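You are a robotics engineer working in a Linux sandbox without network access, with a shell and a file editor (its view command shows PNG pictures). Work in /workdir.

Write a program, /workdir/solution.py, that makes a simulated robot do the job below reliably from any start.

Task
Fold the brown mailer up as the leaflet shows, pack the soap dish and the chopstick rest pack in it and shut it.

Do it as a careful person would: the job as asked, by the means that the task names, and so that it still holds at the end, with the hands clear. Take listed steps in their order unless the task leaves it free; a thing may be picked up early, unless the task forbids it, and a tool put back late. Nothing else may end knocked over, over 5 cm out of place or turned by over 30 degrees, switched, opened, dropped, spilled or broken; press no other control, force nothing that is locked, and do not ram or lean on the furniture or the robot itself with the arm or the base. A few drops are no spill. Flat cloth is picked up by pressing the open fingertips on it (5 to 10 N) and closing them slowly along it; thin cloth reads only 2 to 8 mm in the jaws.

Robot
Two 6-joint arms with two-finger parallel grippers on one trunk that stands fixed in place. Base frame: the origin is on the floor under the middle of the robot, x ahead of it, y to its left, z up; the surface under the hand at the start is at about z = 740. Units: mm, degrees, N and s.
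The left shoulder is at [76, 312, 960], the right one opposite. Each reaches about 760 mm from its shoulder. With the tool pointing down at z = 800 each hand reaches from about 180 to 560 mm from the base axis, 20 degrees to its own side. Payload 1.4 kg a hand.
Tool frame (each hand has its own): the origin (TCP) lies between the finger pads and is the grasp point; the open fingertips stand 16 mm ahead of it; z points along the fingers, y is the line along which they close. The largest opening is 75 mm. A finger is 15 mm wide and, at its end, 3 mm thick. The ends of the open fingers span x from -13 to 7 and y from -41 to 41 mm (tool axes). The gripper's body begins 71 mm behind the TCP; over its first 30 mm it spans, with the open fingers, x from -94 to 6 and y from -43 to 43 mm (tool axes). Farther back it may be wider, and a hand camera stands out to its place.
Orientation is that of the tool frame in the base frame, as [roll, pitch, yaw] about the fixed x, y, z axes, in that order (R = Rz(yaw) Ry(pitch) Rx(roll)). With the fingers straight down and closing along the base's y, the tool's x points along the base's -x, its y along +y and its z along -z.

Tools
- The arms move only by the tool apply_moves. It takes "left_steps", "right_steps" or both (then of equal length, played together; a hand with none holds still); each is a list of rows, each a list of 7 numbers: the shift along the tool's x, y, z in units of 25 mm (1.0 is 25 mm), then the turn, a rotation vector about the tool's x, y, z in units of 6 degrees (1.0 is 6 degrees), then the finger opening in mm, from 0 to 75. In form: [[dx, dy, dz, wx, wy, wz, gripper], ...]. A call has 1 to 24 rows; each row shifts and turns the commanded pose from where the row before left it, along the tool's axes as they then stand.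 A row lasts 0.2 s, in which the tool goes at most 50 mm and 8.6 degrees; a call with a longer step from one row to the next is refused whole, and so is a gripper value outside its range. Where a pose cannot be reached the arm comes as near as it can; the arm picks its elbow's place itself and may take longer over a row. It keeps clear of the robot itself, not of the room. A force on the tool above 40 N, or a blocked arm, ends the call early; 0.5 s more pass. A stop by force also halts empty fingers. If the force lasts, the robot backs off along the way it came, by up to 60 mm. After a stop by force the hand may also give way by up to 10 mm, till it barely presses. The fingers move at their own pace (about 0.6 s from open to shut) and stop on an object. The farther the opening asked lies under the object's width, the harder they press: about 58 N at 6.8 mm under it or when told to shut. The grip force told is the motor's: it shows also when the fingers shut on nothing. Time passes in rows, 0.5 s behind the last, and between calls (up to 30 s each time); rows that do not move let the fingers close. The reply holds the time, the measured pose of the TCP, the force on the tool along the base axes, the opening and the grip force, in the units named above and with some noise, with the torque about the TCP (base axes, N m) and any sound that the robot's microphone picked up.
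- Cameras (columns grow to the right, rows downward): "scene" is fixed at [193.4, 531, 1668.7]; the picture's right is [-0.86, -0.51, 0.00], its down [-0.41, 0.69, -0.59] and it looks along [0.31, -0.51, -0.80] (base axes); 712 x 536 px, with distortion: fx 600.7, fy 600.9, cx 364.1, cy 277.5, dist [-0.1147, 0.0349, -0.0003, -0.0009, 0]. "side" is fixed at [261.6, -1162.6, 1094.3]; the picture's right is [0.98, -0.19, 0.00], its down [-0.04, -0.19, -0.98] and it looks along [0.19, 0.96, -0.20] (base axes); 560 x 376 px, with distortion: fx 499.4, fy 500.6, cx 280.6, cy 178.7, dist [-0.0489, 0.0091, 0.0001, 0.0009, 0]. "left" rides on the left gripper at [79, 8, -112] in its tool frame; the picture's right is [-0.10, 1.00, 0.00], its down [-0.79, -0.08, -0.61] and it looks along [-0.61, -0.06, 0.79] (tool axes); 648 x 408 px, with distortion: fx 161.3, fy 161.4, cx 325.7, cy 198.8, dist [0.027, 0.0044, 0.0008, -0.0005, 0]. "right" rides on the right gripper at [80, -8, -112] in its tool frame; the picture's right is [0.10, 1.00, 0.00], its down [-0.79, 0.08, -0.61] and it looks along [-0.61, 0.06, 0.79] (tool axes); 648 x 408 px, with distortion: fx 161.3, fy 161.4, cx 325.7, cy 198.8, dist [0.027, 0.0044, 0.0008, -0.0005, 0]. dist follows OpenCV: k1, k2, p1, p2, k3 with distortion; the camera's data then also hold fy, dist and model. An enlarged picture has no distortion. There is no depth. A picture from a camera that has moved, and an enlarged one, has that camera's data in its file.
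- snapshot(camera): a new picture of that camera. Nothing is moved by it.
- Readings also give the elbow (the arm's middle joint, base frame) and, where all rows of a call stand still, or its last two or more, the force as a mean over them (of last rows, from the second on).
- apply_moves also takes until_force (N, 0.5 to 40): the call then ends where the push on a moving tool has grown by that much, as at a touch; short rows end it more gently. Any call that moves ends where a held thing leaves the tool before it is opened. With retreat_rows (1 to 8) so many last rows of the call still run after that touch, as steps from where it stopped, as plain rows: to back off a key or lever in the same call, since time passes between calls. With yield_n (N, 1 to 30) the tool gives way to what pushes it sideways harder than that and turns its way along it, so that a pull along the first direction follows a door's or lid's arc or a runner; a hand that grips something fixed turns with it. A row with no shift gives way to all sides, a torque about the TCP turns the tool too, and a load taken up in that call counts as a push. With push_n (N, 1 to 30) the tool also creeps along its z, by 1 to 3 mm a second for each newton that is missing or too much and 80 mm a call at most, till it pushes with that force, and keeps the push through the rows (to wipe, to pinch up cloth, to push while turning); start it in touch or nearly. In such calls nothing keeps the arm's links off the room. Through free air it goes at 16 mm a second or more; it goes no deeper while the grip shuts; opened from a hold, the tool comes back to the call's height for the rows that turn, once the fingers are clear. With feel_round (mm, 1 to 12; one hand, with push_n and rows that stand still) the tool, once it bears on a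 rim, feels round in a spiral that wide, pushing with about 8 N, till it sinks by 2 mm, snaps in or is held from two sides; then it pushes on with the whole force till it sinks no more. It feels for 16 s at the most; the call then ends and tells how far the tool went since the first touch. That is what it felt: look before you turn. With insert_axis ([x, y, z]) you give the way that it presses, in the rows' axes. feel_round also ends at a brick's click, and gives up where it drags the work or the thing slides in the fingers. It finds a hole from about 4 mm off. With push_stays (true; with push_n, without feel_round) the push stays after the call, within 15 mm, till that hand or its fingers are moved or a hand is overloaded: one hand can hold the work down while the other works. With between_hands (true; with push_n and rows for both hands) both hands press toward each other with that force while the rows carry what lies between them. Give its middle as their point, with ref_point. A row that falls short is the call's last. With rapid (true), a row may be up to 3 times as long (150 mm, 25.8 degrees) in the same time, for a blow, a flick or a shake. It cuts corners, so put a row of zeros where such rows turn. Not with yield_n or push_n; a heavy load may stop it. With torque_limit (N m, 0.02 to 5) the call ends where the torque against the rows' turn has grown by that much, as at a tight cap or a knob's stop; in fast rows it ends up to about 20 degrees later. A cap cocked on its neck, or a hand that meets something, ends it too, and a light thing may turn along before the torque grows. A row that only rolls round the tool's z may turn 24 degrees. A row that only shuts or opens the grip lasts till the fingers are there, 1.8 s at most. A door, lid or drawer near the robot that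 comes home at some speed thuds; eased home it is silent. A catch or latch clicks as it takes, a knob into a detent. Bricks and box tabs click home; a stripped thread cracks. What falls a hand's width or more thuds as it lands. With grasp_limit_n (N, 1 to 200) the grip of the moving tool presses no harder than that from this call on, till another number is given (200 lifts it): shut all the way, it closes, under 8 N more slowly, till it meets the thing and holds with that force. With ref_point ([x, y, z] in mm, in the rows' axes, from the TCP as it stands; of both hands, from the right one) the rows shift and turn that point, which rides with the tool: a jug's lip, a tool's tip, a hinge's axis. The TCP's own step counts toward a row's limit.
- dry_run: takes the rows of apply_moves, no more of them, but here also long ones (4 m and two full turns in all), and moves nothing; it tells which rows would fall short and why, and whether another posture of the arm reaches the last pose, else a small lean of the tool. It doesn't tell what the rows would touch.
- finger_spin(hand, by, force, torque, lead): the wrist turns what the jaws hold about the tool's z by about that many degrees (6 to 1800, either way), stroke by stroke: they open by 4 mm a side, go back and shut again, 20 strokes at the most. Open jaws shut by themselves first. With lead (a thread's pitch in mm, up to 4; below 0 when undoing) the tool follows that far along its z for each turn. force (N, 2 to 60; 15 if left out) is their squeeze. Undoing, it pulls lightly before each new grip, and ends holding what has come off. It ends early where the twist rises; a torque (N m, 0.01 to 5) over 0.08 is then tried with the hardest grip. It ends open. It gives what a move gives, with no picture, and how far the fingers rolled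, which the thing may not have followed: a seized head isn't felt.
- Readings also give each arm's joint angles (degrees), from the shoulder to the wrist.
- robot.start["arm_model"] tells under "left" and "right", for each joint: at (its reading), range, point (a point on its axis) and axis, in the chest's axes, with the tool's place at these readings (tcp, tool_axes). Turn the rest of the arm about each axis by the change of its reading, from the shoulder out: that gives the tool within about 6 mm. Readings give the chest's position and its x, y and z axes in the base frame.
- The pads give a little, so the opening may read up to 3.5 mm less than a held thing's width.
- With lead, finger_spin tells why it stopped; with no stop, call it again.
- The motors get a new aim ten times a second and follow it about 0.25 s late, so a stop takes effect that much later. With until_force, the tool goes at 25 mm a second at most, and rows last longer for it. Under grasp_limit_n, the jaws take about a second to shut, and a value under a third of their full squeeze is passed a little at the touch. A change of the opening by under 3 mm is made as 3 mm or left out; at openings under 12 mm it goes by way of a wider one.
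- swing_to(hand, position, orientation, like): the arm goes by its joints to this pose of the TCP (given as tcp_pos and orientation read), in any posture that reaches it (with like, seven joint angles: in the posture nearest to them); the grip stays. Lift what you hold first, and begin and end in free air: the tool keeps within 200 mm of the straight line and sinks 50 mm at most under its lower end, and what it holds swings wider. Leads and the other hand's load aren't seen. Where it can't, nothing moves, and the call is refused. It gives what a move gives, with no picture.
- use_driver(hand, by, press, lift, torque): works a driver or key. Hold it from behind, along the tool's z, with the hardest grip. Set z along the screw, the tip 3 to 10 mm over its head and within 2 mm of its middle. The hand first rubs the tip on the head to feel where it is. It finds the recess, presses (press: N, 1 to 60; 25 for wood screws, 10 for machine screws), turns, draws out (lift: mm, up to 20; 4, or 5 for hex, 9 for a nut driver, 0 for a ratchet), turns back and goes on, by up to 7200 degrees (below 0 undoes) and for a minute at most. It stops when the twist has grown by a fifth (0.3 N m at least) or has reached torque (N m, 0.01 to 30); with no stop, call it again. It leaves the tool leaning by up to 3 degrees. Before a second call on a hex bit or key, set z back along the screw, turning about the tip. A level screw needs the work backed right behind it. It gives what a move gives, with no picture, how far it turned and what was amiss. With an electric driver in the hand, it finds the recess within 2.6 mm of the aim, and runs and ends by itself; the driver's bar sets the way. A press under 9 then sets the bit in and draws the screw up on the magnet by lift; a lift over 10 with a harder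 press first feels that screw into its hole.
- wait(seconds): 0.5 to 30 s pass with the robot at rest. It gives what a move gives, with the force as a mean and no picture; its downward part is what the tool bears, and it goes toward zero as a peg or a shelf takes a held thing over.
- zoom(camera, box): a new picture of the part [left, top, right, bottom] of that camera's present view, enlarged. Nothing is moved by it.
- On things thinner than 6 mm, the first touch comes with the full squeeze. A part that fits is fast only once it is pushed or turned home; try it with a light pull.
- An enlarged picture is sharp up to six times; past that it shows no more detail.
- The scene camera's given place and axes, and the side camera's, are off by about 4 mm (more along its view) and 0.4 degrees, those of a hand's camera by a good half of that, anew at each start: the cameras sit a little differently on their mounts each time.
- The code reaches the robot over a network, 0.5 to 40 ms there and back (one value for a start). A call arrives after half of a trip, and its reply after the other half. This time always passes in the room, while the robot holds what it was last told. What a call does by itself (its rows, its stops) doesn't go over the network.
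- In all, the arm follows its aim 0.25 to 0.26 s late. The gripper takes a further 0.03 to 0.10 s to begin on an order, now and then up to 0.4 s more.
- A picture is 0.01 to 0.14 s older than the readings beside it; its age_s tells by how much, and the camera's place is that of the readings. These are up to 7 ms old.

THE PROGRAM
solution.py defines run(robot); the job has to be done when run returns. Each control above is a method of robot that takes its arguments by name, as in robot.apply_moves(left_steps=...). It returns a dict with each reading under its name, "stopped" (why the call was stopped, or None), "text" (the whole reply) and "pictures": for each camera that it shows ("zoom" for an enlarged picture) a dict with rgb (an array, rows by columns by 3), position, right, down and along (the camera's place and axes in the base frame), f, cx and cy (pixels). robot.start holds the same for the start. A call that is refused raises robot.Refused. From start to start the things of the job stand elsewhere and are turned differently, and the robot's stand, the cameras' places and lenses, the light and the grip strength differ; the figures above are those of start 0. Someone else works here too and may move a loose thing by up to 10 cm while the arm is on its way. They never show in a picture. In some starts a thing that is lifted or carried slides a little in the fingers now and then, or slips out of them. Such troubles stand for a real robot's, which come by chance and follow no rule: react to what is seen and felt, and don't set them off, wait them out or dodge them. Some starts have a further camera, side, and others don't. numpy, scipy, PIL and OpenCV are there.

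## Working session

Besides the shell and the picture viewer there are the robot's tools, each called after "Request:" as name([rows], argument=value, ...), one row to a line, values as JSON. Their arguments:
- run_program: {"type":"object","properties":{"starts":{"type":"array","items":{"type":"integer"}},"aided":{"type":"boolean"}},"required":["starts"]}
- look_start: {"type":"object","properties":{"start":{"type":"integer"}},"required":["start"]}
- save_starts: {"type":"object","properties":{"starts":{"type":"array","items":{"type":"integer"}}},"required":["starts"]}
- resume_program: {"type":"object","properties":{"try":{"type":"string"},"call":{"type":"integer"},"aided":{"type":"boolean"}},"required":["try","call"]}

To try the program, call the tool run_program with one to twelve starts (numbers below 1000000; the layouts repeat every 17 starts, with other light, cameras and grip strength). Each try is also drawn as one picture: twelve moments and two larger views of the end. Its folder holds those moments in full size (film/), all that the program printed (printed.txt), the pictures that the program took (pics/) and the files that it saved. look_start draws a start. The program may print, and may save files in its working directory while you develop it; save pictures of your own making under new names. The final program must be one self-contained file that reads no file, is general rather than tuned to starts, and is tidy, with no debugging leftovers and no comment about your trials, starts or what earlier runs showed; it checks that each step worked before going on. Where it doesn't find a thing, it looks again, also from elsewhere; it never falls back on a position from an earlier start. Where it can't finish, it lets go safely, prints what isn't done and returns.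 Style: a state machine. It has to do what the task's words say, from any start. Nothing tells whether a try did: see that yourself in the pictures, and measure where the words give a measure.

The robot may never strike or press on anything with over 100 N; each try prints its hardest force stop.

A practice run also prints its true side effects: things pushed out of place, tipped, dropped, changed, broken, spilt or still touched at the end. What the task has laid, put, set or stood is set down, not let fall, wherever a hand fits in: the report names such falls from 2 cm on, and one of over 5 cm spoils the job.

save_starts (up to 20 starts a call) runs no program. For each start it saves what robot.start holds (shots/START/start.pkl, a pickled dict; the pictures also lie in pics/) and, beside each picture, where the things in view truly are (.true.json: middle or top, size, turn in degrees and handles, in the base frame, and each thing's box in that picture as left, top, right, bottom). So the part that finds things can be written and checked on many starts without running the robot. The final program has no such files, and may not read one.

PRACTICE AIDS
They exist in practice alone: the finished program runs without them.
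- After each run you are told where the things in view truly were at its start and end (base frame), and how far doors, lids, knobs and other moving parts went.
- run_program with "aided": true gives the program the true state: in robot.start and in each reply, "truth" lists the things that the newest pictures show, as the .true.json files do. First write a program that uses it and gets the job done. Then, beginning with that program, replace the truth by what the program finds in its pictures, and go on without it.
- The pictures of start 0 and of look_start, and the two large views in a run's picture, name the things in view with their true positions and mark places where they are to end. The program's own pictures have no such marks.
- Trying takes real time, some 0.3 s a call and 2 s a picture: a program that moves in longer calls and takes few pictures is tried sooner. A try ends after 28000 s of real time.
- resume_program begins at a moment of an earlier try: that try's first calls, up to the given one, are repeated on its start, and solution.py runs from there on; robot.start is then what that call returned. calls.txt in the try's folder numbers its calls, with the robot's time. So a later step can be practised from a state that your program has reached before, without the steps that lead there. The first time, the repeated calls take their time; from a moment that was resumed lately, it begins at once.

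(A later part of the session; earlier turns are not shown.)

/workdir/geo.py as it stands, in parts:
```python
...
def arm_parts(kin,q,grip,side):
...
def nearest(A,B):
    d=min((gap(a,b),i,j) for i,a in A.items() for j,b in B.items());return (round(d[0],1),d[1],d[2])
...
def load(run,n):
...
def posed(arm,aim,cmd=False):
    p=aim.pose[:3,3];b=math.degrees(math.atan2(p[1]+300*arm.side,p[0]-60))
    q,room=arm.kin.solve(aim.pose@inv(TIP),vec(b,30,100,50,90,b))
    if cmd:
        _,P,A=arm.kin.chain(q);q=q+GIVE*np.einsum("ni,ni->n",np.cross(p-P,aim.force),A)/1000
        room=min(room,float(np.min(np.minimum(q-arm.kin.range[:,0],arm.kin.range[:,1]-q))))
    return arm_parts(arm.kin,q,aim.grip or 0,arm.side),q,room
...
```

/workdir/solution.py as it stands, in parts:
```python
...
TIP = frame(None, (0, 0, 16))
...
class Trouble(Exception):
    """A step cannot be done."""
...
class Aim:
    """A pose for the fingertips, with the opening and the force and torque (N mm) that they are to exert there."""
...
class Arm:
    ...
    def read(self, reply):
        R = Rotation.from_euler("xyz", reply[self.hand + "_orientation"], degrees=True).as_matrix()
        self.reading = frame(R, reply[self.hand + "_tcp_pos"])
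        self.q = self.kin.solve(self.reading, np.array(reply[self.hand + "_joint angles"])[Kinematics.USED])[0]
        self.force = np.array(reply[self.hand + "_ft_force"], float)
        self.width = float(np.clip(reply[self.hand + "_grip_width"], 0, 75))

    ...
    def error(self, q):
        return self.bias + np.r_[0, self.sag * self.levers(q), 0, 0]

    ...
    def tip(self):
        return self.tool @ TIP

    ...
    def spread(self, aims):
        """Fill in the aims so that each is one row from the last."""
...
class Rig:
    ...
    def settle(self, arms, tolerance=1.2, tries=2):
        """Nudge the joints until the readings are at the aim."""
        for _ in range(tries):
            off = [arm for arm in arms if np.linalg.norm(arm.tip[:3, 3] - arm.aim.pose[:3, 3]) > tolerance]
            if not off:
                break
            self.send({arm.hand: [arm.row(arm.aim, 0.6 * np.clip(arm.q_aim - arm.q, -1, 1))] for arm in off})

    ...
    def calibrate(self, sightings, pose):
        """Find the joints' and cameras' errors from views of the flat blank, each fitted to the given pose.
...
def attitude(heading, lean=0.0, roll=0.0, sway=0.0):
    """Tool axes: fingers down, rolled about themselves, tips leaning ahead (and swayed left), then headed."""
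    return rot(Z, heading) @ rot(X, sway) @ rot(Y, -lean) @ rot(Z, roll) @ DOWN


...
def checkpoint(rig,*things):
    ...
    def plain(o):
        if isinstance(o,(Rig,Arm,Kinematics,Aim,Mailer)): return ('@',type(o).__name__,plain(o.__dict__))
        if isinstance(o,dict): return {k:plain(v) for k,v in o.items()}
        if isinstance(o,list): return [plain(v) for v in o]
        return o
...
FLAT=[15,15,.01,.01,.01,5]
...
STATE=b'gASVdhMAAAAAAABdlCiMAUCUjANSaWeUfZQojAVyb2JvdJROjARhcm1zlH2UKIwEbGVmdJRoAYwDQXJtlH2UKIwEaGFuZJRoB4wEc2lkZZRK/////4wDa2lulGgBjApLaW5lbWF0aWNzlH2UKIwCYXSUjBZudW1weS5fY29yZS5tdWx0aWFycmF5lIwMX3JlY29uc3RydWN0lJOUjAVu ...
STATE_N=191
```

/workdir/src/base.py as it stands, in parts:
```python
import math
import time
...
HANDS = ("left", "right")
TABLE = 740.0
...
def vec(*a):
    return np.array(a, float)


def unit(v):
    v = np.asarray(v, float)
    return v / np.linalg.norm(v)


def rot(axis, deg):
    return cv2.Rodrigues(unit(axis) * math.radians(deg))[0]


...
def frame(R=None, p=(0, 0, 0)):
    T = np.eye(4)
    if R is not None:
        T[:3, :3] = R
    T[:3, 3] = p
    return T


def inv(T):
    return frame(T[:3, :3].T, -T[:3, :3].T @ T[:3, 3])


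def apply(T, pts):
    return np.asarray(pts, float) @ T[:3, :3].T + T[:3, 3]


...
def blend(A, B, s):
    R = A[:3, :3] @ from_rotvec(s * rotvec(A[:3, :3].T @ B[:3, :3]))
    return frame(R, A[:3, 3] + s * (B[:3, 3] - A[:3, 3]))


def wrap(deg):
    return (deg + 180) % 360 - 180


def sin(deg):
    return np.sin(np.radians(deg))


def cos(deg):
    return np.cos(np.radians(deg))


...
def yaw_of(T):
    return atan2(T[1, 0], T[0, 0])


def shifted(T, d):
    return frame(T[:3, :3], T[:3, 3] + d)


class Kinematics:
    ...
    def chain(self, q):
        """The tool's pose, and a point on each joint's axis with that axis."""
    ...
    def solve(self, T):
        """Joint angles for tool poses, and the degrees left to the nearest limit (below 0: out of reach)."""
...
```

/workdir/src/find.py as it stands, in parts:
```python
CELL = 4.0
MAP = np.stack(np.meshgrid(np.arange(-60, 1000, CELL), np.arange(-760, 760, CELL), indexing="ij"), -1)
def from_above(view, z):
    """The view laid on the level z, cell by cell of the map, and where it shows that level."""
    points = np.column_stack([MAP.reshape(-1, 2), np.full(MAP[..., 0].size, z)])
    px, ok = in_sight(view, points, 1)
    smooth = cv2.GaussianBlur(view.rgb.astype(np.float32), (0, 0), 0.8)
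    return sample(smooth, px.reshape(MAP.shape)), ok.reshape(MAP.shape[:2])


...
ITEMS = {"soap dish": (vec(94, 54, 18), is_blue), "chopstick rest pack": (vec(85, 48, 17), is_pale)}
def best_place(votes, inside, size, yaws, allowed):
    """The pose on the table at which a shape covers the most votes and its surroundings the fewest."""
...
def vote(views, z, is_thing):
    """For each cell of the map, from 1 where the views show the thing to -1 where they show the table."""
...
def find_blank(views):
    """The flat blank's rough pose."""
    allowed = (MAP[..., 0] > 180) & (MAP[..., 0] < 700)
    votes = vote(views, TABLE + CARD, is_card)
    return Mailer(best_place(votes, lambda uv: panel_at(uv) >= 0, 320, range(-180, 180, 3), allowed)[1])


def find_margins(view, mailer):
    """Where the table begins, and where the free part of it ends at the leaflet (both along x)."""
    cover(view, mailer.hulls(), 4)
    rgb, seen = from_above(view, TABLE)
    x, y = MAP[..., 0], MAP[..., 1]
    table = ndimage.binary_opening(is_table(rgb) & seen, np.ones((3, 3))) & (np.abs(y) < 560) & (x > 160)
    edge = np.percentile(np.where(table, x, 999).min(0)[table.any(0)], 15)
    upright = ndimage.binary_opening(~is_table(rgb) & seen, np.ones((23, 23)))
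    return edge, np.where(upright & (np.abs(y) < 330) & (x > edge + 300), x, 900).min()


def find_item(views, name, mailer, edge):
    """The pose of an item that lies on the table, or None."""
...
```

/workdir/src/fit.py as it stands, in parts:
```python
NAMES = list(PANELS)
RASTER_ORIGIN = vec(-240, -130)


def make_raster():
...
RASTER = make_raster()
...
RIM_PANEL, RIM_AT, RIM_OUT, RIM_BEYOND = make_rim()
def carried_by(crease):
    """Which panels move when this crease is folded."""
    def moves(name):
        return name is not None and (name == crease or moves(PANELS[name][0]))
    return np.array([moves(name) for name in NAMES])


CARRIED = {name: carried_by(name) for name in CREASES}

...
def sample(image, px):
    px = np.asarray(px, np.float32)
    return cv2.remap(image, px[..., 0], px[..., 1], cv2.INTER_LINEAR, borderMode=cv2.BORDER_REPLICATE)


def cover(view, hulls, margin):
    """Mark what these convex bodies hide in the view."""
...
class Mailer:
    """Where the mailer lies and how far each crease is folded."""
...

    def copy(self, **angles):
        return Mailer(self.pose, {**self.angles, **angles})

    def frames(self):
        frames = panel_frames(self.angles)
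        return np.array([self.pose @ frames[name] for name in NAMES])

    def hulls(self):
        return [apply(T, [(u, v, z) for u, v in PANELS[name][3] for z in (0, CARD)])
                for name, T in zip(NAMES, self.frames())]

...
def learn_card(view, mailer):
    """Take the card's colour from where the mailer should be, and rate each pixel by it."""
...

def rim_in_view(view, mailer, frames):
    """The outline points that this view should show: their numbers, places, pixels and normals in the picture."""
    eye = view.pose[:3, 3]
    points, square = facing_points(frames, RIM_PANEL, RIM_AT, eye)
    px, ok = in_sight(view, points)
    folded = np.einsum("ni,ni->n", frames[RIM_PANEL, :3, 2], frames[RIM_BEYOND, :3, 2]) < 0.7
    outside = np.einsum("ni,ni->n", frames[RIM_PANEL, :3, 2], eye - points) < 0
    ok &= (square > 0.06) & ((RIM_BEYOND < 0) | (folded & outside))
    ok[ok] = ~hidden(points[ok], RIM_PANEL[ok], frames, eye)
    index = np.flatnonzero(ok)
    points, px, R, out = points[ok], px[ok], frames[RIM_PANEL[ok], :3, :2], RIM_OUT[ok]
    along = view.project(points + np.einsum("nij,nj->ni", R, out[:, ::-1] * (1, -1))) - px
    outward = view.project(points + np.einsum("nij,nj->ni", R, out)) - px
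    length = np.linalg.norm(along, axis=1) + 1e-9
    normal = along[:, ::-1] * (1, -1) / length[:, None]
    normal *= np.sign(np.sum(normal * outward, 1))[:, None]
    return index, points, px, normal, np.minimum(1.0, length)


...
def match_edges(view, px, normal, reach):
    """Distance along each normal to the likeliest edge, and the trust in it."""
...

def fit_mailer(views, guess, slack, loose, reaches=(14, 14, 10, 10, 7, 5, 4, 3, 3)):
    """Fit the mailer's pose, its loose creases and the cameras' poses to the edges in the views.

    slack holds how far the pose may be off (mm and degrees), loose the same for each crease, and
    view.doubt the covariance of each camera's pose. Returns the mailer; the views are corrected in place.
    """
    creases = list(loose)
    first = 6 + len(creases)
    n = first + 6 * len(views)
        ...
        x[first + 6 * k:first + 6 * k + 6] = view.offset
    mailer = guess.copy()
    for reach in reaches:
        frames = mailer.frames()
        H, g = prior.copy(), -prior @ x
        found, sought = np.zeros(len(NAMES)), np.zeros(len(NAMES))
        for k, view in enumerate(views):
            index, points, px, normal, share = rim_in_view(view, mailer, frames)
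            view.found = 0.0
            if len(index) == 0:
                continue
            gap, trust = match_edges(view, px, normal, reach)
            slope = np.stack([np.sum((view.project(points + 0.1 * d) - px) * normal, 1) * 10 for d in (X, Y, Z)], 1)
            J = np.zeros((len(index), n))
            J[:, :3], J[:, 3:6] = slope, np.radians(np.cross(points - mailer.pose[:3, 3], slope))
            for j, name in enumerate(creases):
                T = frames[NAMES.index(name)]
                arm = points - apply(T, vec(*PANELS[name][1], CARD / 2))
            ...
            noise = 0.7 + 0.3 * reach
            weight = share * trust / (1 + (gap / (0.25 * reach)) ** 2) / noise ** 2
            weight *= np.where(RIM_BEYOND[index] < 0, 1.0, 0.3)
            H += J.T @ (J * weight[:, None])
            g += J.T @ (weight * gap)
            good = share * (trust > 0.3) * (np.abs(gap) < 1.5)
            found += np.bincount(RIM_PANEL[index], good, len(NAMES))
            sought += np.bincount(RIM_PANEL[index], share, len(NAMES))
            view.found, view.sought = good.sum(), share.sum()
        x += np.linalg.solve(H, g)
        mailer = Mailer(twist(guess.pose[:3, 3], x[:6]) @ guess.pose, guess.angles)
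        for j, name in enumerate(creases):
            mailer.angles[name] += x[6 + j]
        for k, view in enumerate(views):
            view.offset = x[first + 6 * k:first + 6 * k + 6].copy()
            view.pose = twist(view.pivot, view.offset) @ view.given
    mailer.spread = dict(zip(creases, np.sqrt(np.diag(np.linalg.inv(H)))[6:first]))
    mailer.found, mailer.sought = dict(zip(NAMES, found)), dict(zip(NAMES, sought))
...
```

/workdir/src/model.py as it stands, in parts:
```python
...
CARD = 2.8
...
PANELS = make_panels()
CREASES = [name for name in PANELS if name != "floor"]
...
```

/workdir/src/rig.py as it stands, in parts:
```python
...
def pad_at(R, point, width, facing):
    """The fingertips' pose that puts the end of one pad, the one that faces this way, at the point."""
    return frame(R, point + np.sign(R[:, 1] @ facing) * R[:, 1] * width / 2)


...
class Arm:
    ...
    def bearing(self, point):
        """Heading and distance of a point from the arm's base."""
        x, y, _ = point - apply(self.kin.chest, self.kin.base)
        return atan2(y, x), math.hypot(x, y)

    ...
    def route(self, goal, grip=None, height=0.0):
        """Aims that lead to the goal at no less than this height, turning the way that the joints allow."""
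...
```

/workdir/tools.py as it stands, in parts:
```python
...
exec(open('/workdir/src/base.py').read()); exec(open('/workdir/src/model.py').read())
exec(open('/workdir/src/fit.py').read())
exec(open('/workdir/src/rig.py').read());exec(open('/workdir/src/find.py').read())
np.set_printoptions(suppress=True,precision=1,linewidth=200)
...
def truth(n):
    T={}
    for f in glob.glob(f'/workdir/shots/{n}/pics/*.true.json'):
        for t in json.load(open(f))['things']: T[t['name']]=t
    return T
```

```bash
cd /workdir && python3 - <<'EOF'
s=open('src/fit.py').read()
s=s.replace('''def rim_in_view(view, mailer, frames):
    """The outline points that this view should show: their numbers, places, pixels and normals in the picture."""''','''def rim_in_view(view, frames, panels):
    """The panels' outline points that the view should show: numbers, places, pixels, normals and weights."""''')
s=s.replace("ok &= (square > 0.06) &","ok &= panels[RIM_PANEL] & (square > 0.06) &")
s=s.replace("rim_in_view(view, mailer, frames)","rim_in_view(view, frames, panels)")
s=s.replace("def fit_mailer(views, guess, slack, loose, reaches=(14, 14, 10, 10, 7, 5, 4, 3, 3)):","def fit_mailer(views, guess, slack, loose, reaches=(14, 14, 10, 10, 7, 5, 4, 3, 3), panels=CARRIED[\"floor\"]):")
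s=s.replace("CARRIED = {name: carried_by(name) for name in CREASES}","CARRIED = {name: carried_by(name) for name in NAMES}")
s=s.replace("            view.found = 0.0\n","").replace("            view.found, view.sought = good.sum(), share.sum()\n","")
s=s.replace('''    def copy(self, **angles):
        return Mailer(self.pose, {**self.angles, **angles})
''','''    def copy(self, **angles):
        """The mailer with other angles; a wall's top strip bends along with its inner wall."""
        tops = {"top" + name[-1]: angle for name, angle in angles.items() if name.startswith("inner")}
        return Mailer(self.pose, {**self.angles, **tops, **angles})
''')
s+='''

def edge_support(view, mailer, panels):
    """How well the edges in the view bear out the outlines of these panels."""
    index, _, px, normal, share = rim_in_view(view, mailer.frames(), panels)
    if len(index) == 0:
        return 0.0
    gap, trust = match_edges(view, px, normal, 5)
    return float(np.sum(share * (trust * np.exp(-0.5 * (gap / 2.5) ** 2) - 0.3)))


def track(views, guess, unsure):
    """Fit the mailer near a guess; unsure tells for some creases by how many degrees the guess may be off."""
    def known(pending):
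        return ~np.any([CARRIED[name] for name in pending] + [~CARRIED["floor"]], 0)

    pending = [name for name in CREASES if name in unsure]
    for view in views:
        learn_card(view, guess)
    mailer = fit_mailer(views, guess, FLAT, {}, (24, 18, 14, 10, 7, 5, 3), known(pending))
    while pending:
        name = pending.pop(0)
        panels = CARRIED[name] & known(pending)
        changes = np.arange(-2.5 * unsure[name], 2.51 * unsure[name], 1.5 if name.startswith(("inner", "back")) else 2.5)
        options = [mailer.copy(**{name: guess.angles[name] + change}) for change in changes]
        scores = [sum(edge_support(view, option, panels) for view in views) for option in options]
        mailer = options[int(np.argmax(scores - (changes / unsure[name]) ** 2))]
    loose = {name: 4.0 if name in unsure else 1.5 for name in CREASES if not name.startswith("top")}
    return fit_mailer(views, mailer, [5, 5, 0.3, 0.2, 0.2, 2], loose, (7, 5, 4, 3, 3))
'''
s=s.replace("RASTER_ORIGIN = vec(-240, -130)\n","RASTER_ORIGIN = vec(-240, -130)\nFLAT = [15, 15, 0.01, 0.01, 0.01, 5]    # how far the pose of a mailer that lies on the table may be off\n")
open('src/fit.py','w').write(s)
s=open('src/find.py').read()
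s=s.replace('''def find_margins(''','''def relocate(view, mailer):
    """The rough pose of a partly folded mailer that has been moved, from its silhouette."""
    votes, before = vote([view], TABLE, is_card), from_above(view, TABLE)[1]
    cover(view, mailer.hulls(), 0)
    silhouette = (before & ~from_above(view, TABLE)[1]).astype(np.float32)
    centre = mailer.pose[:2, 3]
    allowed = np.linalg.norm(MAP - centre, axis=-1) < 200
    place = best_place(votes, lambda d: sample(silhouette, ((d + centre - MAP[0, 0]) / CELL)[..., ::-1]) > 0.5,
                       400, range(-60, 61, 3), allowed)[1]
    return Mailer(place @ frame(rot(Z, mailer.yaw)), mailer.angles)


def find_margins(''')
open('src/find.py','w').write(s)
EOF
cat > src/work.py <<'EOF'


FULL = 200.0                      # the grip limit that means none
CENTRE = frame(None, (0, 60, 0))  # the middle of the flat blank
DEPTH = ndimage.distance_transform_edt(RASTER > 0) / 2


class Crease:
    """A place on a crease, with the directions in which its panel lies flat (out) and rises (up)."""

    def __init__(self, mailer, name, along=0.0):
        parent, point, axis, _ = PANELS[name]
        T = mailer.frames()[NAMES.index(parent)]
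        self.point = apply(T, vec(*point, CARD / 2 + 0.5) + along * np.abs(axis))
        self.axis, self.up = T[:3, :3] @ axis, T[:3, 2]
        self.out = np.cross(self.up, self.axis)

    def ray(self, angle):
        return cos(angle) * self.out + sin(angle) * self.up

    def at(self, angle, radius, behind=0.0):
        """A point of the panel at this fold, or behind its outer face."""
        return self.point + radius * self.ray(angle) - behind * self.ray(angle + 90)

    def hand(self, tilt, lean, way):
        """Tool axes with the jaws across the crease, tilted toward the parent panel and leaning along the crease."""
        ahead = way * self.axis
        level = np.column_stack([ahead, np.cross(self.up, ahead), self.up])
        return rot(self.axis, tilt) @ level @ attitude(0, lean)


class Worker:
    """The skills that the job is made of."""

    def __init__(self, robot):
        self.rig = Rig(robot)
        self.left, self.right = self.arms = [self.rig.arms[hand] for hand in HANDS]
        self.mailer = None
        self.edge = self.far = None

    def look(self, **unsure):
        """Bring the mailer's model up to date; tells how far its corners have moved."""
        before = self.mailer
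        for attempt in range(3):
            guess = relocate(self.rig.view("scene"), before) if attempt else before
            corners = np.vstack(guess.hulls())
            views = [self.rig.view(name, corners) for name in self.rig.fixed] + [self.rig.view(hand) for hand in HANDS]
            found = track(views, guess, unsure if attempt < 2 else {**dict.fromkeys(FOLDS, 20), **unsure})
            if found.quality > 0.5:
                self.mailer = found
                floor = before.hulls()[0]
                return np.linalg.norm(found.hulls()[0] - floor, axis=1).max()
        raise Trouble("the mailer is not to be seen as expected")

    def expect(self, doubt=15, **angles):
        """Look at creases that should now be folded about this far."""
        self.mailer = self.mailer.copy(**angles)
        self.look(**dict.fromkeys(angles, doubt))

    def clearance(self):
        """The height at which the fingertips pass over the mailer."""
        return max(np.vstack(self.mailer.hulls())[:, 2].max() - TABLE + 35, 70) if self.mailer else 150

    def park(self, *arms):
        places = {arm: frame(attitude(arm.side * 35, 15), (300, -arm.side * 400, TABLE + 190)) for arm in arms}
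        away = {arm: arm.route(place, None, 110) for arm, place in places.items()
                if not np.allclose(place, arm.aim.pose, atol=0.1)}
        if away:
            self.rig.move(away)

    def approach(self, plan, height=90):
        """Bring the hands to the start of a plan, and plan anew while the mailer is found moved."""
        for _ in range(4):
            paths = plan()
            self.rig.move({arm: arm.route(path[0].pose, path[0].grip, height) for arm, path in paths.items()}, FULL)
            if self.look() < 10:
                return plan()
        raise Trouble("the mailer does not stay in place")

    def easiest(self, arm, paths, enough=12.0):
        """The first of these paths that leaves the joints enough room, or else the one that leaves the most."""
        return max(paths, key=lambda path: min(arm.room([aim.pose for aim in path]), enough))

    def locate(self, name):
        """The pose of an item on the table, if need be after looking from other places."""
        for x, y in ((0, 0), (430, 330), (300, 520), (380, 130)):
            if x:
                self.rig.move({arm: arm.route(frame(attitude(0, 20), (x, -arm.side * y, TABLE + 260)), 0, 260)
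                               for arm in self.arms})
            pose = find_item([self.rig.view(camera) for camera in ("scene", *HANDS)], name, self.mailer, self.edge)
            if pose is not None:
                return pose
        raise Trouble(f"the {name} is not to be seen")

    def transfer(self, name, goals, height):
        """Set an item down at one of these poses."""
        def plan(item):
            options = []
            for arm in self.arms:
                heading = arm.bearing(item[:3, 3])[0]
                for goal, way, lean in itertools.product(goals, (0, 180), range(0, 31, 5)):
                    R = rot(rot(Z, heading) @ Y, -lean) @ attitude(yaw_of(item) + way)
                    take = frame(R, item[:3, 3] + Z * (4 + 30 * abs(R[2, 1])))
                    put = goal @ inv(item) @ take
                    room = arm.room([take, put, shifted(take, Z * height), shifted(put, Z * height)])
                    cost = lean + 120 * abs(R[2, 1]) + arm.bearing(item[:3, 3])[1] / 20 + goals_cost(goal)
                    options.append((20 * min(room, 8) + 0.05 * room - cost, arm, take, put))
            return max(options, key=lambda option: option[0])[1:]

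        def goals_cost(goal):
            return 0.1 * [g is goal for g in goals].index(True)

        item = self.locate(name)
        for _ in range(4):
            arm, take, put = plan(item)
            self.park(*(other for other in self.arms if other is not arm))
            self.rig.move({arm: arm.route(shifted(take, Z * 50), 75, height)}, FULL)
            before, item = item, self.locate(name)
            if np.linalg.norm(plan(item)[1] - take) < 12:
                break
        arm, take, put = plan(item)
        self.rig.move({arm: arm.route(shifted(take, Z * 22), 75, 40)})
        self.rig.settle(arm)
        self.rig.move({arm: [Aim(take, 75, pace=8)]})
        self.rig.move({arm: [Aim(take, 0)] * 6}, 10)
        self.rig.move({arm: [Aim(shifted(take, Z * 15), pace=8)] + arm.route(shifted(put, Z * height), None, height)})
        if abs(arm.width - ITEMS[name][0][1]) > 8:
            raise Trouble(f"the {name} is not in the hand")
        self.rig.settle(arm)
        self.rig.move({arm: [Aim(shifted(put, Z * 12), pace=20), Aim(put, force=-1.5 * Z, pace=4)]})
        self.rig.move({arm: [Aim(put, arm.width + 12)] * 3 + [Aim(shifted(put, Z * height), pace=20)]})

    def slide(self, goal):
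        """One stroke that drags the flat blank toward a pose, under a fingertip of each hand."""
        def plan():
            start = self.mailer.pose @ CENTRE
            shift = 1.3 * ((goal @ CENTRE)[:3, 3] - start[:3, 3]) * (1, 1, 0)
            shift *= min(1.0, 130 / np.linalg.norm(shift))
            outline = apply(inv(start), np.vstack(self.mailer.hulls()))
            for share in (1, 0.6, 0.3, 0):
                turn = share * np.clip(1.25 * wrap(yaw_of(goal) - self.mailer.yaw), -55, 55)
                poses = [frame(rot(Z, s * turn) @ start[:3, :3], start[:3, 3] + s * shift) for s in np.linspace(0, 1, 13)]
                reach = [apply(T, outline)[:, 0].max() for T in poses]
                if max(reach) <= max(self.far - 15, reach[0]):
                    break
            paths = {}
            for arm in self.arms:
                toward = start[:3, :3].T @ rot(Z, -turn / 2) @ (-arm.side * Y)
                spots = [radius * toward + Z * (CARD + 1) for radius in range(160, 60, -5)]
                spot = next(p for p in spots if DEPTH[tuple(((apply(CENTRE, p)[:2] - RASTER_ORIGIN) * 2).astype(int)[::-1])] > 14)
                points = [apply(T, spot) for T in poses]
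                heading, distance = max(map(arm.bearing, points), key=lambda bearing: bearing[1])
                R = attitude(heading, np.clip((distance - 440) / 4, 10, 35))
                pull = [3.5 * unit(b - a) - 5 * Z for a, b in zip(points, points[1:])]
                paths[arm] = [Aim(frame(R, points[0] + 40 * Z), 0), Aim(frame(R, points[0]), pace=10),
                              Aim(frame(R, points[0]), force=-5 * Z),
                              *(Aim(frame(R, p), force=f) for p, f in zip(points[1:], pull)),
                              Aim(frame(R, points[-1])), Aim(frame(R, points[-1] + 70 * Z))]
            self.guess = blend(start, poses[-1], 0.75) @ inv(CENTRE)
            return paths

        self.rig.move(self.approach(plan, 60))
        self.mailer = find_blank([self.rig.view(camera) for camera in ("scene", *HANDS)])
        self.look()

    def lever(self, arm, name, length, along, tilt):
        """Raise a panel a step: one finger pins its parent while the other lifts its edge as the hand tilts."""
        double = name.startswith("inner")
        rest = min(self.mailer.angles[name] * (1 + double), 48.0)
        pin, bite = 69 - length * cos(rest), length * sin(rest)
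        press, squeeze, tilt = (24, 20, 22) if bite < 5 else (16, 13, tilt)
        moment = 190 if name in ("front", "tuck") else 110
        tilts = np.linspace(0, tilt, math.ceil(tilt / 5) + 1)[1:]
        lifts = np.minimum(1.0, (bite + pin * sin(tilts)) / length)
        widths = pin * cos(tilts) + length * np.sqrt(1 - lifts ** 2)
        shut = lifts[-1] > 0.7
        last = pin * cos(tilt) + 3 if shut else widths[-1]

        def path(crease, lean, way):
            foot = crease.point - pin * crease.out + 2 * Z

            def aim(tilt, width, grip, force, moment=0.0, share=1.0):
                T = pad_at(crease.hand(tilt, lean, way), foot + 3 * Z * sin(max(tilt, 0)), width, crease.out)
                return Aim(T, grip, -force * Z, share * np.cross(foot - T[:3, 3], -force * Z) + moment * crease.axis, 4)

            down = aim(-2.2, 75, 75, 0)
            leave = frame(crease.hand(0, lean, way), crease.point + 10 * crease.out + 40 * Z)
            return [Aim(shifted(down.pose, Z * (bite + 25)), 75), Aim(shifted(down.pose, 5 * Z), pace=10),
                    down, aim(-2.2, 75, 75, press, 0, 0.7), *[aim(-2.2, 69, 58, press, 0, 0.7)] * 5,
                    *(aim(t, w, max(w - 9, pin * cos(t) + 3), press, moment * min(t / 14, 1 + t / 100))
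                      for t, w in zip(tilts, widths)),
                    *(aim(tilt, w, max(w - 9, last), press, 1.5 * moment) for w in np.linspace(widths[-1], last, 8 * shut)),
                    *[aim(tilt, last, last - 9 * (not shut), press, 1.3 * moment)] * 2,
                    *(aim(tilt, w, w, 0.7 * press) for w in np.linspace(last, 75, 5)[1:]),
                    aim(tilt, 75, 75, 0), Aim(leave), Aim(shifted(leave, 45 * Z))]

        def plan():
            crease = Crease(self.mailer, "top" + name[-1] if double else name, along)
            return {arm: self.easiest(arm, [path(crease, lean, way) for lean in (0, 10, 20) for way in (1, -1)])}

        aims = self.approach(plan)[arm]
        self.rig.move({arm: aims[:2]})
        self.rig.settle(arm)
        reached = tilt + (90 if shut else math.degrees(math.asin(lifts[-1])))
        self.mailer = self.mailer.copy(**{name: 0.55 * (reached / (1 + double) - 11)})
        self.rig.move({arm: aims[2:]}, squeeze)
        self.look(**{name: (8 + 0.15 * reached) / (1 + double)})

    def press_over(self, arm, name, length, along, angle):
        """Take a standing panel by its very edge and bend it over, so that it stays steeper."""
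        rest = self.mailer.angles[name]
        moment = 380 if name in ("front", "tuck") else 230

        def path(crease, lean, way):
            def aim(a, grip, load):
                tilt = np.interp(a, (60, 90, 135, 180), (-10, 8, 15, 0))
                bend = moment / length * np.clip((a - rest) / (135 - rest), 0, 1.2)
                force = load * (bend * crease.ray(a + 90) - np.interp(a, (rest, 90, 135, 160), (2, 5, 3, 0)) * crease.ray(a))
                return Aim(frame(crease.hand(tilt, lean, way), crease.at(a, length - 5, np.interp(a, (90, 135), (0, 2)))),
                           grip, force, pace=6)

            start, steps = aim(rest, 25, 0), np.linspace(rest, angle, math.ceil((angle - rest) / 6) + 1)
            end = aim(max(rest, 75), 25, 0)
            return [Aim(shifted(start.pose, 30 * Z), 25), start, *[aim(rest, 0, 0)] * 7, *(aim(a, 0, 1) for a in steps),
                    *[aim(angle, 0, 1)] * 2, *(aim(a, 14, 0.5) for a in steps[::-2] if a > 90), end, Aim(shifted(end.pose, 40 * Z))]

        def plan():
            crease = Crease(self.mailer, name, along)
            return {arm: self.easiest(arm, [path(crease, lean, way) for lean in (0, 10, 20) for way in (1, -1)])}

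        aims = self.approach(plan)[arm]
        self.rig.move({arm: aims[:2]})
        self.rig.settle(arm)
        self.rig.move({arm: aims[2:]}, 12)
        self.expect(10, **{name: 0.55 * (angle - 15)})

    def carry(self, goal):
        """Move the mailer over the table to a pose, held by its front wall."""
        def plan():
            crease, options = Crease(self.mailer, "front"), []
            angle = min(self.mailer.angles["front"] + 8, 90)
            for arm, along, lean, way, share in itertools.product(self.arms, (30, -30), (0, 15), (1, -1), (1, 0.7, 0.4)):
                hold = frame(crease.hand(angle - 90, lean, way), crease.at(angle - 4, 38) + along * crease.axis)
                poses = [blend(self.mailer.pose, goal, s) @ inv(self.mailer.pose) @ hold for s in np.linspace(0, share, 7)]
                poses = [shifted(hold, -50 * hold[:3, 2]), *poses, shifted(poses[-1], -50 * poses[-1][:3, 2])]
                room = arm.room(poses)
                options.append((10 * min(room, 8) + 30 * share + 0.1 * (room - lean), arm, poses))
            _, arm, poses = max(options, key=lambda option: option[0])
            self.park(*(other for other in self.arms if other is not arm))
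            return {arm: [Aim(poses[0], 30), Aim(poses[1], pace=12), *[Aim(poses[1], 0)] * 4,
                          *(Aim(T, pace=15) for T in poses[2:-1]), *[Aim(poses[-2], 30)] * 3, Aim(poses[-1])]}

        for _ in range(4):
            miss = inv(goal) @ self.mailer.pose
            if np.linalg.norm(miss[:2, 3]) < 15 and abs(yaw_of(miss)) < 5:
                return
            paths = self.approach(plan, 110)
            (aims,) = paths.values()
            self.rig.move(paths)
            self.mailer.pose = aims[-2].pose @ inv(aims[1].pose) @ self.mailer.pose
            self.look(front=5)
        raise Trouble("the mailer could not be brought to its place")
EOF
cat > src/job.py <<'EOF'


class Job(Worker):
    """The states of the job. Each does a step, checks it and names the state that follows."""

    def survey(self):
        """Find the blank and the table's margins, and calibrate the arms and cameras on the blank."""
        self.park(*self.arms)
        views = [self.rig.view(camera) for camera in ("scene", *HANDS)]
        blank = find_blank(views)
        for view in views:
            learn_card(view, blank)
        blank = fit_mailer(views, blank, FLAT, {}, (24, 18, 14, 10, 7, 5, 4, 3, 3))
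        middle, sightings = apply(blank.pose @ CENTRE, np.zeros(3)), []
        for dx, dy, z, lean, roll, sway in ((0, 170, 110, 0, 0, 0), (-60, 110, 50, 25, -45, 10), (0, 140, 60, 15, 60, 0),
                                            (30, 150, 40, 20, 10, 40), (-40, 130, 60, 10, 100, 0), (0, 260, 100, 10, 20, 0)):
            centre = vec(np.clip(middle[0], 350, 440) + dx, np.clip(middle[1], -50, 50), TABLE + z)
            self.rig.move({arm: [Aim(frame(attitude(arm.side * 25, lean, arm.side * roll, arm.side * sway),
                                           centre - arm.side * dy * Y), 0)] for arm in self.arms}, FULL)
            sightings += [(self.rig.view(arm.hand), arm.q) for arm in self.arms]
        sightings += [(self.rig.view(name, np.vstack(blank.hulls())), None) for name in self.rig.fixed]
        good = []
        for view, q in sightings:
            learn_card(view, blank)
            if fit_mailer([view], blank, [1e-3] * 6, {}, (24, 24, 18, 14, 10, 10, 7, 5, 4, 3, 3)).quality > 0.65:
                good.append((view, q))
        names = [view.name for view, _ in good]
        if min(names.count(hand) for hand in HANDS) < 4 or "scene" not in names:
            raise Trouble("the blank is not to be seen well")
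        self.mailer = Mailer(self.rig.calibrate(good, blank.pose))
        self.edge, self.far = find_margins(self.rig.view("scene"), self.mailer)
        return "clear_table"

    def clear_table(self):
        """Put the items aside, out of the blank's way."""
        for name in ITEMS:
            place = self.locate(name)[:3, 3]
            if abs(place[1]) < 430 or place[0] > 480:
                spot = (max(self.edge + 80, 380), math.copysign(465, place[1]), TABLE)
                self.transfer(name, [frame(rot(Z, yaw), spot) for yaw in (0, 180, 30, -30, 150, -150, 60, -60, 120, -120, 90, -90)], 45)
                return "clear_table"
        return "place_blank"

    def place_blank(self):
        """Drag the blank until it lies crosswise, with its lid to one side."""
        side = 1 if abs(self.mailer.yaw) > 90 else -1
        self.lid_arm, self.front_arm = (self.right, self.left)[::side]
        goal = frame(rot(Z, 90 + 90 * side), (np.clip(self.far - 285, 365, 400), 40 * side, TABLE))
        miss = inv(goal) @ self.mailer.pose
        if np.linalg.norm(miss[:2, 3]) < 18 and abs(yaw_of(miss)) < 6:
            return "lift_tuck"
        self.slide(goal)
        return "place_blank"

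    def lift_tuck(self):
        """Bend the tuck flap up far enough for a finger to get under it."""
        if self.mailer.angles["tuck"] > 24:
            return "raise_back"
        self.park(self.front_arm)
        self.lever(self.lid_arm, "tuck", 54.2, 0, 50)
        return "lift_tuck"

    def raise_back(self):
        """Hold the floor down, lift the lid with a fingertip and press the back wall over."""
        holder, pusher = self.front_arm, self.lid_arm

        def lift(crease, lean, way):
            def aim(angle, radius, moment):
                R = crease.hand(np.interp(angle, (90, 145), (-58, -35)), lean, way)
                return Aim(frame(R, crease.at(angle, radius, 3 * (angle > 60))), 0, moment / radius * crease.ray(angle + 90), pace=15)

            tuck = self.mailer.angles["tuck"]
            under = 176 + max(54 * cos(tuck) - (54 * sin(tuck) - 8.5) / 1.28, 10)
            first, last = aim(1.3, under + 25, 0), aim(55, 110, 0)
            return [Aim(shifted(first.pose, 30 * Z), 0), first, aim(1.3, under, 0), aim(8, under - 8, 100),
                    *(aim(a, min(under - 14, 196), 250) for a in range(16, 61, 11)),
                    *(aim(a, r, 280) for a, r in ((66, 170), (70, 130), (75, 90), (82, 60))),
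                    *(aim(a, 46, 2.7 * a) for a in range(90, 147, 7)), *[aim(146, 46, 400)] * 2,
                    *(aim(a, 48, 2 * (a - 70)) for a in range(130, 69, -15)), last, Aim(shifted(last.pose, 90 * crease.out + 20 * Z))]

        def hold(crease, lean, way):
            spot = frame(crease.hand(56, lean, way), crease.point - 88 * crease.out + 4 * Z)
            return [Aim(shifted(spot, 30 * Z), 0), Aim(spot, pace=10), Aim(spot, force=-22 * Z)]

        def plan():
            crease = Crease(self.mailer, "back")
            return {arm: self.easiest(arm, [path(crease, lean, way) for lean in (0, 10, 20) for way in (1, -1)])
                    for arm, path in ((holder, hold), (pusher, lift))}

        paths = self.approach(plan)
        self.rig.move({holder: paths[holder], pusher: paths[pusher][:2]})
        self.rig.settle(pusher)
        self.mailer = self.mailer.copy(back=68)
        self.rig.move({pusher: paths[pusher][2:]})
        self.rig.move({holder: paths[holder][1::-1]})
        self.look(back=12, lid=8, tuck=8)
        return "raise_front"

    def raise_front(self):
        """Lever the front wall up, and bend it over until it stays steep."""
        self.park(self.lid_arm)
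        along = -35 * np.sign(self.mailer.pose[0, 0])
        if self.mailer.angles["front"] < 50:
            self.lever(self.front_arm, "front", 60, along, 32)
            return "raise_front"
        self.press_over(self.front_arm, "front", 60, along, 146)
        return "turn_box"

    def turn_box(self):
        self.carry(frame(rot(Z, -90), (390, 0, TABLE)))
        return None
EOF
sed -i 's/^import math$/import itertools\nimport math/' src/base.py
sed -i 's/^SLOTS = /FOLDS = [name for name in CREASES if not name.startswith("top")]\nSLOTS = /' src/model.py
cat > exp/dev.py <<'EOF'


import pickle, os, traceback, builtins, base64, zlib
np.set_printoptions(suppress=True,precision=1,linewidth=200)
OUT=[]
def print(*a,**k): OUT.append(' '.join(map(str,a)))
class Counter:
    def __init__(s,robot,n=0): s._r=robot; s.n=n; s.start=robot.start; s.Refused=robot.Refused; s.truth={}; s.log=[]; s.t=0
    def __getattr__(s,name):
        f=getattr(s._r,name)
        def call(**kw):
            s.n+=1
            r=f(**kw)
            s.t=r.get('time',s.t)
            if name=='apply_moves': s.truth={}
            for t in r.get('truth') or []: s.truth[t['name']]=t
            s.log.append((s.n,name,kw,{k:v for k,v in r.items() if k!='pictures'}))
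            for line in r['text'].split('\n'):
                if name=='apply_moves' and not line.startswith(('left_','right_','chest','time','stops so','left joints','right joints')): print('   !',s.n,line[:150])
            return r
        return call
SHORT={'front wall':'front','back wall':'back','lid':'lid','tuck flap':'tuck'}
for a,b in (('right','R'),('left','L')):
    for c,d in (('front ear','front_ear'),('back ear','back_ear'),('outer wall','outer'),('wall top','top'),('inner wall','inner'),('lid wing','wing')): SHORT[a+' '+c]=d+b
def true_angles(robot): return {SHORT[k[13:]]:t['now'] for k,t in sorted(robot.truth.items()) if 'now' in t}
def nm(k): return k.replace('front_ear','fe').replace('back_ear','be')
LAST={}
def tr(robot):
    m=robot.truth.get('brown mailer');A=true_angles(robot)
    s=(f"box {m['centre'][0]:.0f},{m['centre'][1]:.0f},{m['yaw']:.0f}"+(f" tilt{m['tilt']} " if m['tilt'] else ' ') if m else '')+' '.join(f"{nm(k)}={a:.0f}" for k,a in A.items() if abs(a-LAST.get(k,0))>1.5)
    LAST.update({k:a for k,a in A.items() if abs(a-LAST.get(k,0))>1.5});return s
def s1(rig,a,tag=''):
    print(f'[{rig.robot.n}] {tag}',f"{a.hand[0]} e{a.tip[:3,3]-a.aim.pose[:3,3]} F{a.force.round()} w{a.width:.0f}",tr(rig.robot))
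def peek(job,tag='',arms=(),p=None,size=90,cams=None):
    if 'DRY' in globals(): return
    p=job.mailer.pose[:3,3]+40*Z if p is None else p
    for c in cams or list(job.rig.fixed)[-1:]: job.rig.view(c,p+size*np.vstack([np.eye(3),-np.eye(3)])) if c not in HANDS else job.rig.view(c)
    for a in arms: s1(job.rig,a,tag)
    if not arms: print(f'[{job.rig.robot.n}] {tag}',tr(job.rig.robot))
class Pk(pickle.Pickler):
    def persistent_id(s,o): return 'robot' if isinstance(o,Counter) else o.__name__ if isinstance(o,type) and globals().get(o.__name__) is o and o is not Rotation else None
def dump(o,path):
    with open(path,'wb') as f: Pk(f).dump(o)
def undump(data,robot=None):
    import io
    u=pickle.Unpickler(io.BytesIO(data));u.persistent_load=lambda k:robot if k=='robot' else globals()[k];return u.load()
def checkpoint(job,state=None):
    if 'DRY' in globals(): return
    for v in job.rig.fixed.values(): v.rgb=v.covered=None
    dump((job,state,LAST),f'cp{job.rig.robot.n}.pkl');print(f'== {state} cp{job.rig.robot.n} t{job.rig.robot.t:.0f}')
def restore(robot):
    job,state,last=undump(zlib.decompress(base64.b64decode(STATE)),robot);LAST.update(last);robot.n=STATE_N;return job,state
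_look,_track=Worker.look,track
def track(views,guess,unsure):
    for v in views: v.mask=np.packbits(v.covered)
    pre=[{k:(x.copy() if hasattr(x,'copy') else x) for k,x in v.__dict__.items() if k not in('rgb','covered')} for v in views]
    f=_track(views,guess,unsure);r=ROBOT[0];A=true_angles(r);m=r.truth.get('brown mailer')
    bad=[f'{nm(k)}:{f.angles[k]:.0f}/{a:.0f}' for k,a in A.items() if not k.startswith(('top','inner')) and abs(f.angles[k]-a)>4]
    bad+=[f'knee{t}:{x:.0f}/{y:.0f}' for t in 'RL' if 'top'+t in A and 'inner'+t in A for x,y in [(f.angles['top'+t]+f.angles['inner'+t],A['top'+t]+A['inner'+t])] if abs(x-y)>4]
    if m and (np.linalg.norm(f.pose[:2,3]-m['centre'][:2])>8 or abs(wrap(f.yaw-m['yaw']))>2): bad.append(f'pose{f.pose[:2,3]}{f.yaw:.0f}')
    TRACKS.append((r.n,pre,guess,unsure,f,A,m))
    t=tr(r) if A else f'{f.pose[:2,3].round()} {f.yaw:.0f} '+' '.join(f'{nm(k)}={f.angles[k]:.0f}' for k in unsure)
    if unsure or bad or f.quality<.6 or '=' in t: print(f'[{r.n}] q{f.quality:.2f}',t,'BAD '+' '.join(bad) if bad else '')
    return f
ROBOT=[];TRACKS=[]
def play(job,state,until=None):
    last=None
    for _ in range(60):
        if state!=last: checkpoint(job,state)
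        if state in (None,until): break
        last,state=state,getattr(job,state)()
def run(robot):
    robot=Counter(robot);ROBOT.append(robot);t=time.time()
    try: main(robot)
    except Exception as e: print('EXC',repr(e)[:150],[(f.name,f.lineno) for f in traceback.extract_tb(e.__traceback__)][2:])
    pickle.dump(robot.log,open('log.pkl','wb'));dump(TRACKS,'tracks.pkl')
    open('out.txt','w').write('\n'.join(OUT)+'\n'); builtins.print('real',round(time.time()-t),OUT[-1][:100])
EOF
cat > mk.py <<'EOF'
import sys,base64,glob,zlib
s=''.join(open(f'src/{n}.py').read() for n in ('base','model','fit','rig','find','work','job'))+open('exp/dev.py').read()+open(f'exp/{sys.argv[1]}.py').read()
if len(sys.argv)>2:
    f=glob.glob(f'runs/{sys.argv[2]}*/cp{sys.argv[3]}.pkl')[0]
    s+=f"\nSTATE={base64.b64encode(zlib.compress(open(f,'rb').read()))!r}\nSTATE_N={sys.argv[-1]}\n"
compile(s,'s','exec');open('solution.py','w').write(s)
EOF
cat > exp/all.py <<'EOF'
def main(robot):
    job,state=restore(robot) if 'STATE' in globals() else (Job(robot),'survey')
    play(job,state)
EOF
cat > dry.py <<'EOF'
"""kinematic dry run of solution.py: joint room, slab, table, panel and arm-arm clearance"""
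import sys,traceback,geo,builtins,numpy as np,os
G={'__name__':'dry','DRY':True};exec(open('solution.py').read(),G)
Arm,Rig,Worker,Job=G['Arm'],G['Rig'],G['Worker'],G['Job'];P=builtins.print
def where(): return '<'.join(f'{f.name}:{f.lineno}' for f in traceback.extract_stack()[::-1] if f.filename=='<string>' and f.name not in('move','send','<listcomp>','<dictcomp>','run','play','main'))[:70]
row0=Arm.row
def row(s,aim):
    r=row0(s,aim);qc,room=s.kin.solve(s.command);s.__dict__.setdefault('trace',[]).append((qc,room,aim.grip,s.q_aim));s.last=s.trace[-1];return r
Arm.row=row
ROWS=[0];JOB=[];PANEL=os.environ.get('PANEL','lid tuck wingL wingR').split()
def send(s,rows,squeeze):
    n=max(map(len,rows.values()));ROWS[0]+=n+2.5;s.robot.n+=1;w=[(99,)]*5
    f=sys._getframe()
    while f and not isinstance(f.f_locals.get('self',f.f_locals.get('job')),Worker): f=f.f_back
    m=f.f_locals.get('self',f.f_locals.get('job')).mailer
    for i in sorted({*range(0,n,3),n-1}):
        C={}
        for a in s.arms.values():
            q,room,g,qa=a.trace[i] if a.hand in rows else getattr(a,'last',(a.q,99,a.width,a.q))
            C[a]=geo.arm_parts(a.kin,q,g,a.side)
            if a.hand in rows:
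                w[0]=min(w[0],(round(room),a.hand,str(q.round())));w[1]=min(w[1],geo.nearest(C[a],geo.SLAB)+(a.hand,))
                R={k:h for k,h in geo.arm_parts(a.kin,qa+a.error(qa),g,a.side).items() if k not in('h0','h4','h1','h5')}
                w[3]=min(w[3],min((round(h[:,2].min()-740),k,a.hand) for k,h in R.items()))
                if m and m.angles['back']>20: w[4]=min(w[4],geo.nearest(R,{k:h for k,h in zip(G['NAMES'],m.hulls()) if k in PANEL})+(a.hand,))
        w[2]=min(w[2],geo.nearest(*C.values()))
    bad=[f'{k}{x}' for k,x,l in zip(('room','slab','arms','table','panel'),w,(5,30,35,8,10)) if x[0]<l]
    if bad: P(*bad,where())
    for a in s.arms.values():
        a.trace=[];a.q=a.q_aim.copy();a.reading=a.kin.chain(a.q)[0];a.width=a.aim.grip
Rig.send=send
def move(self,paths,squeeze=None):
    paths={arm:arm.spread(aims) for arm,aims in paths.items()};n=max(map(len,paths.values()))
    self.send({arm.hand:[arm.row(p[min(i,len(p)-1)]) for i in range(n)] for arm,p in paths.items()},squeeze)
Rig.move=move;Rig.settle=lambda *a:0
Worker.look=lambda s,**k:0
def survey(s):
    x,y,yaw=eval(os.environ.get('AT','390,40,180'));s.mailer=G['Mailer'](G['frame'](G['rot'](G['Z'],yaw),(x,y,740)));s.edge,s.far=240,700
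    s.lid_arm,s.front_arm=(s.right,s.left)[::1 if abs(yaw)>90 else -1];return 'lift_tuck'
Job.survey=survey
class Fake(geo.FakeRobot):
    Refused=ValueError
    def __getattr__(s,n): return lambda **k:{'text':''}
try: G['main'](G['Counter'](Fake(12)))
except Exception as e: P('EXC',repr(e),[(f.name,f.lineno) for f in traceback.extract_tb(e.__traceback__)][1:])
P('dry done',round(ROWS[0]*.2),'s')
EOF
python3 - <<'EOF'
s=open('/workdir/geo.py').read()
s=s.replace("q,room=arm.kin.solve(aim.pose@inv(TIP),vec(b,30,100,50,90,b))","q,room=arm.kin.solve(aim.pose@inv(TIP))")
open('/workdir/geo.py','w').write(s)
EOF
python3 mk.py all; python3 dry.py
```

```text
panel(0.0, 'h7', 'lid', 'right') raise_back:1279
panel(0.0, 'j4', 'tuck', 'left') lever:1129<raise_front:1289
dry done 156 s
```

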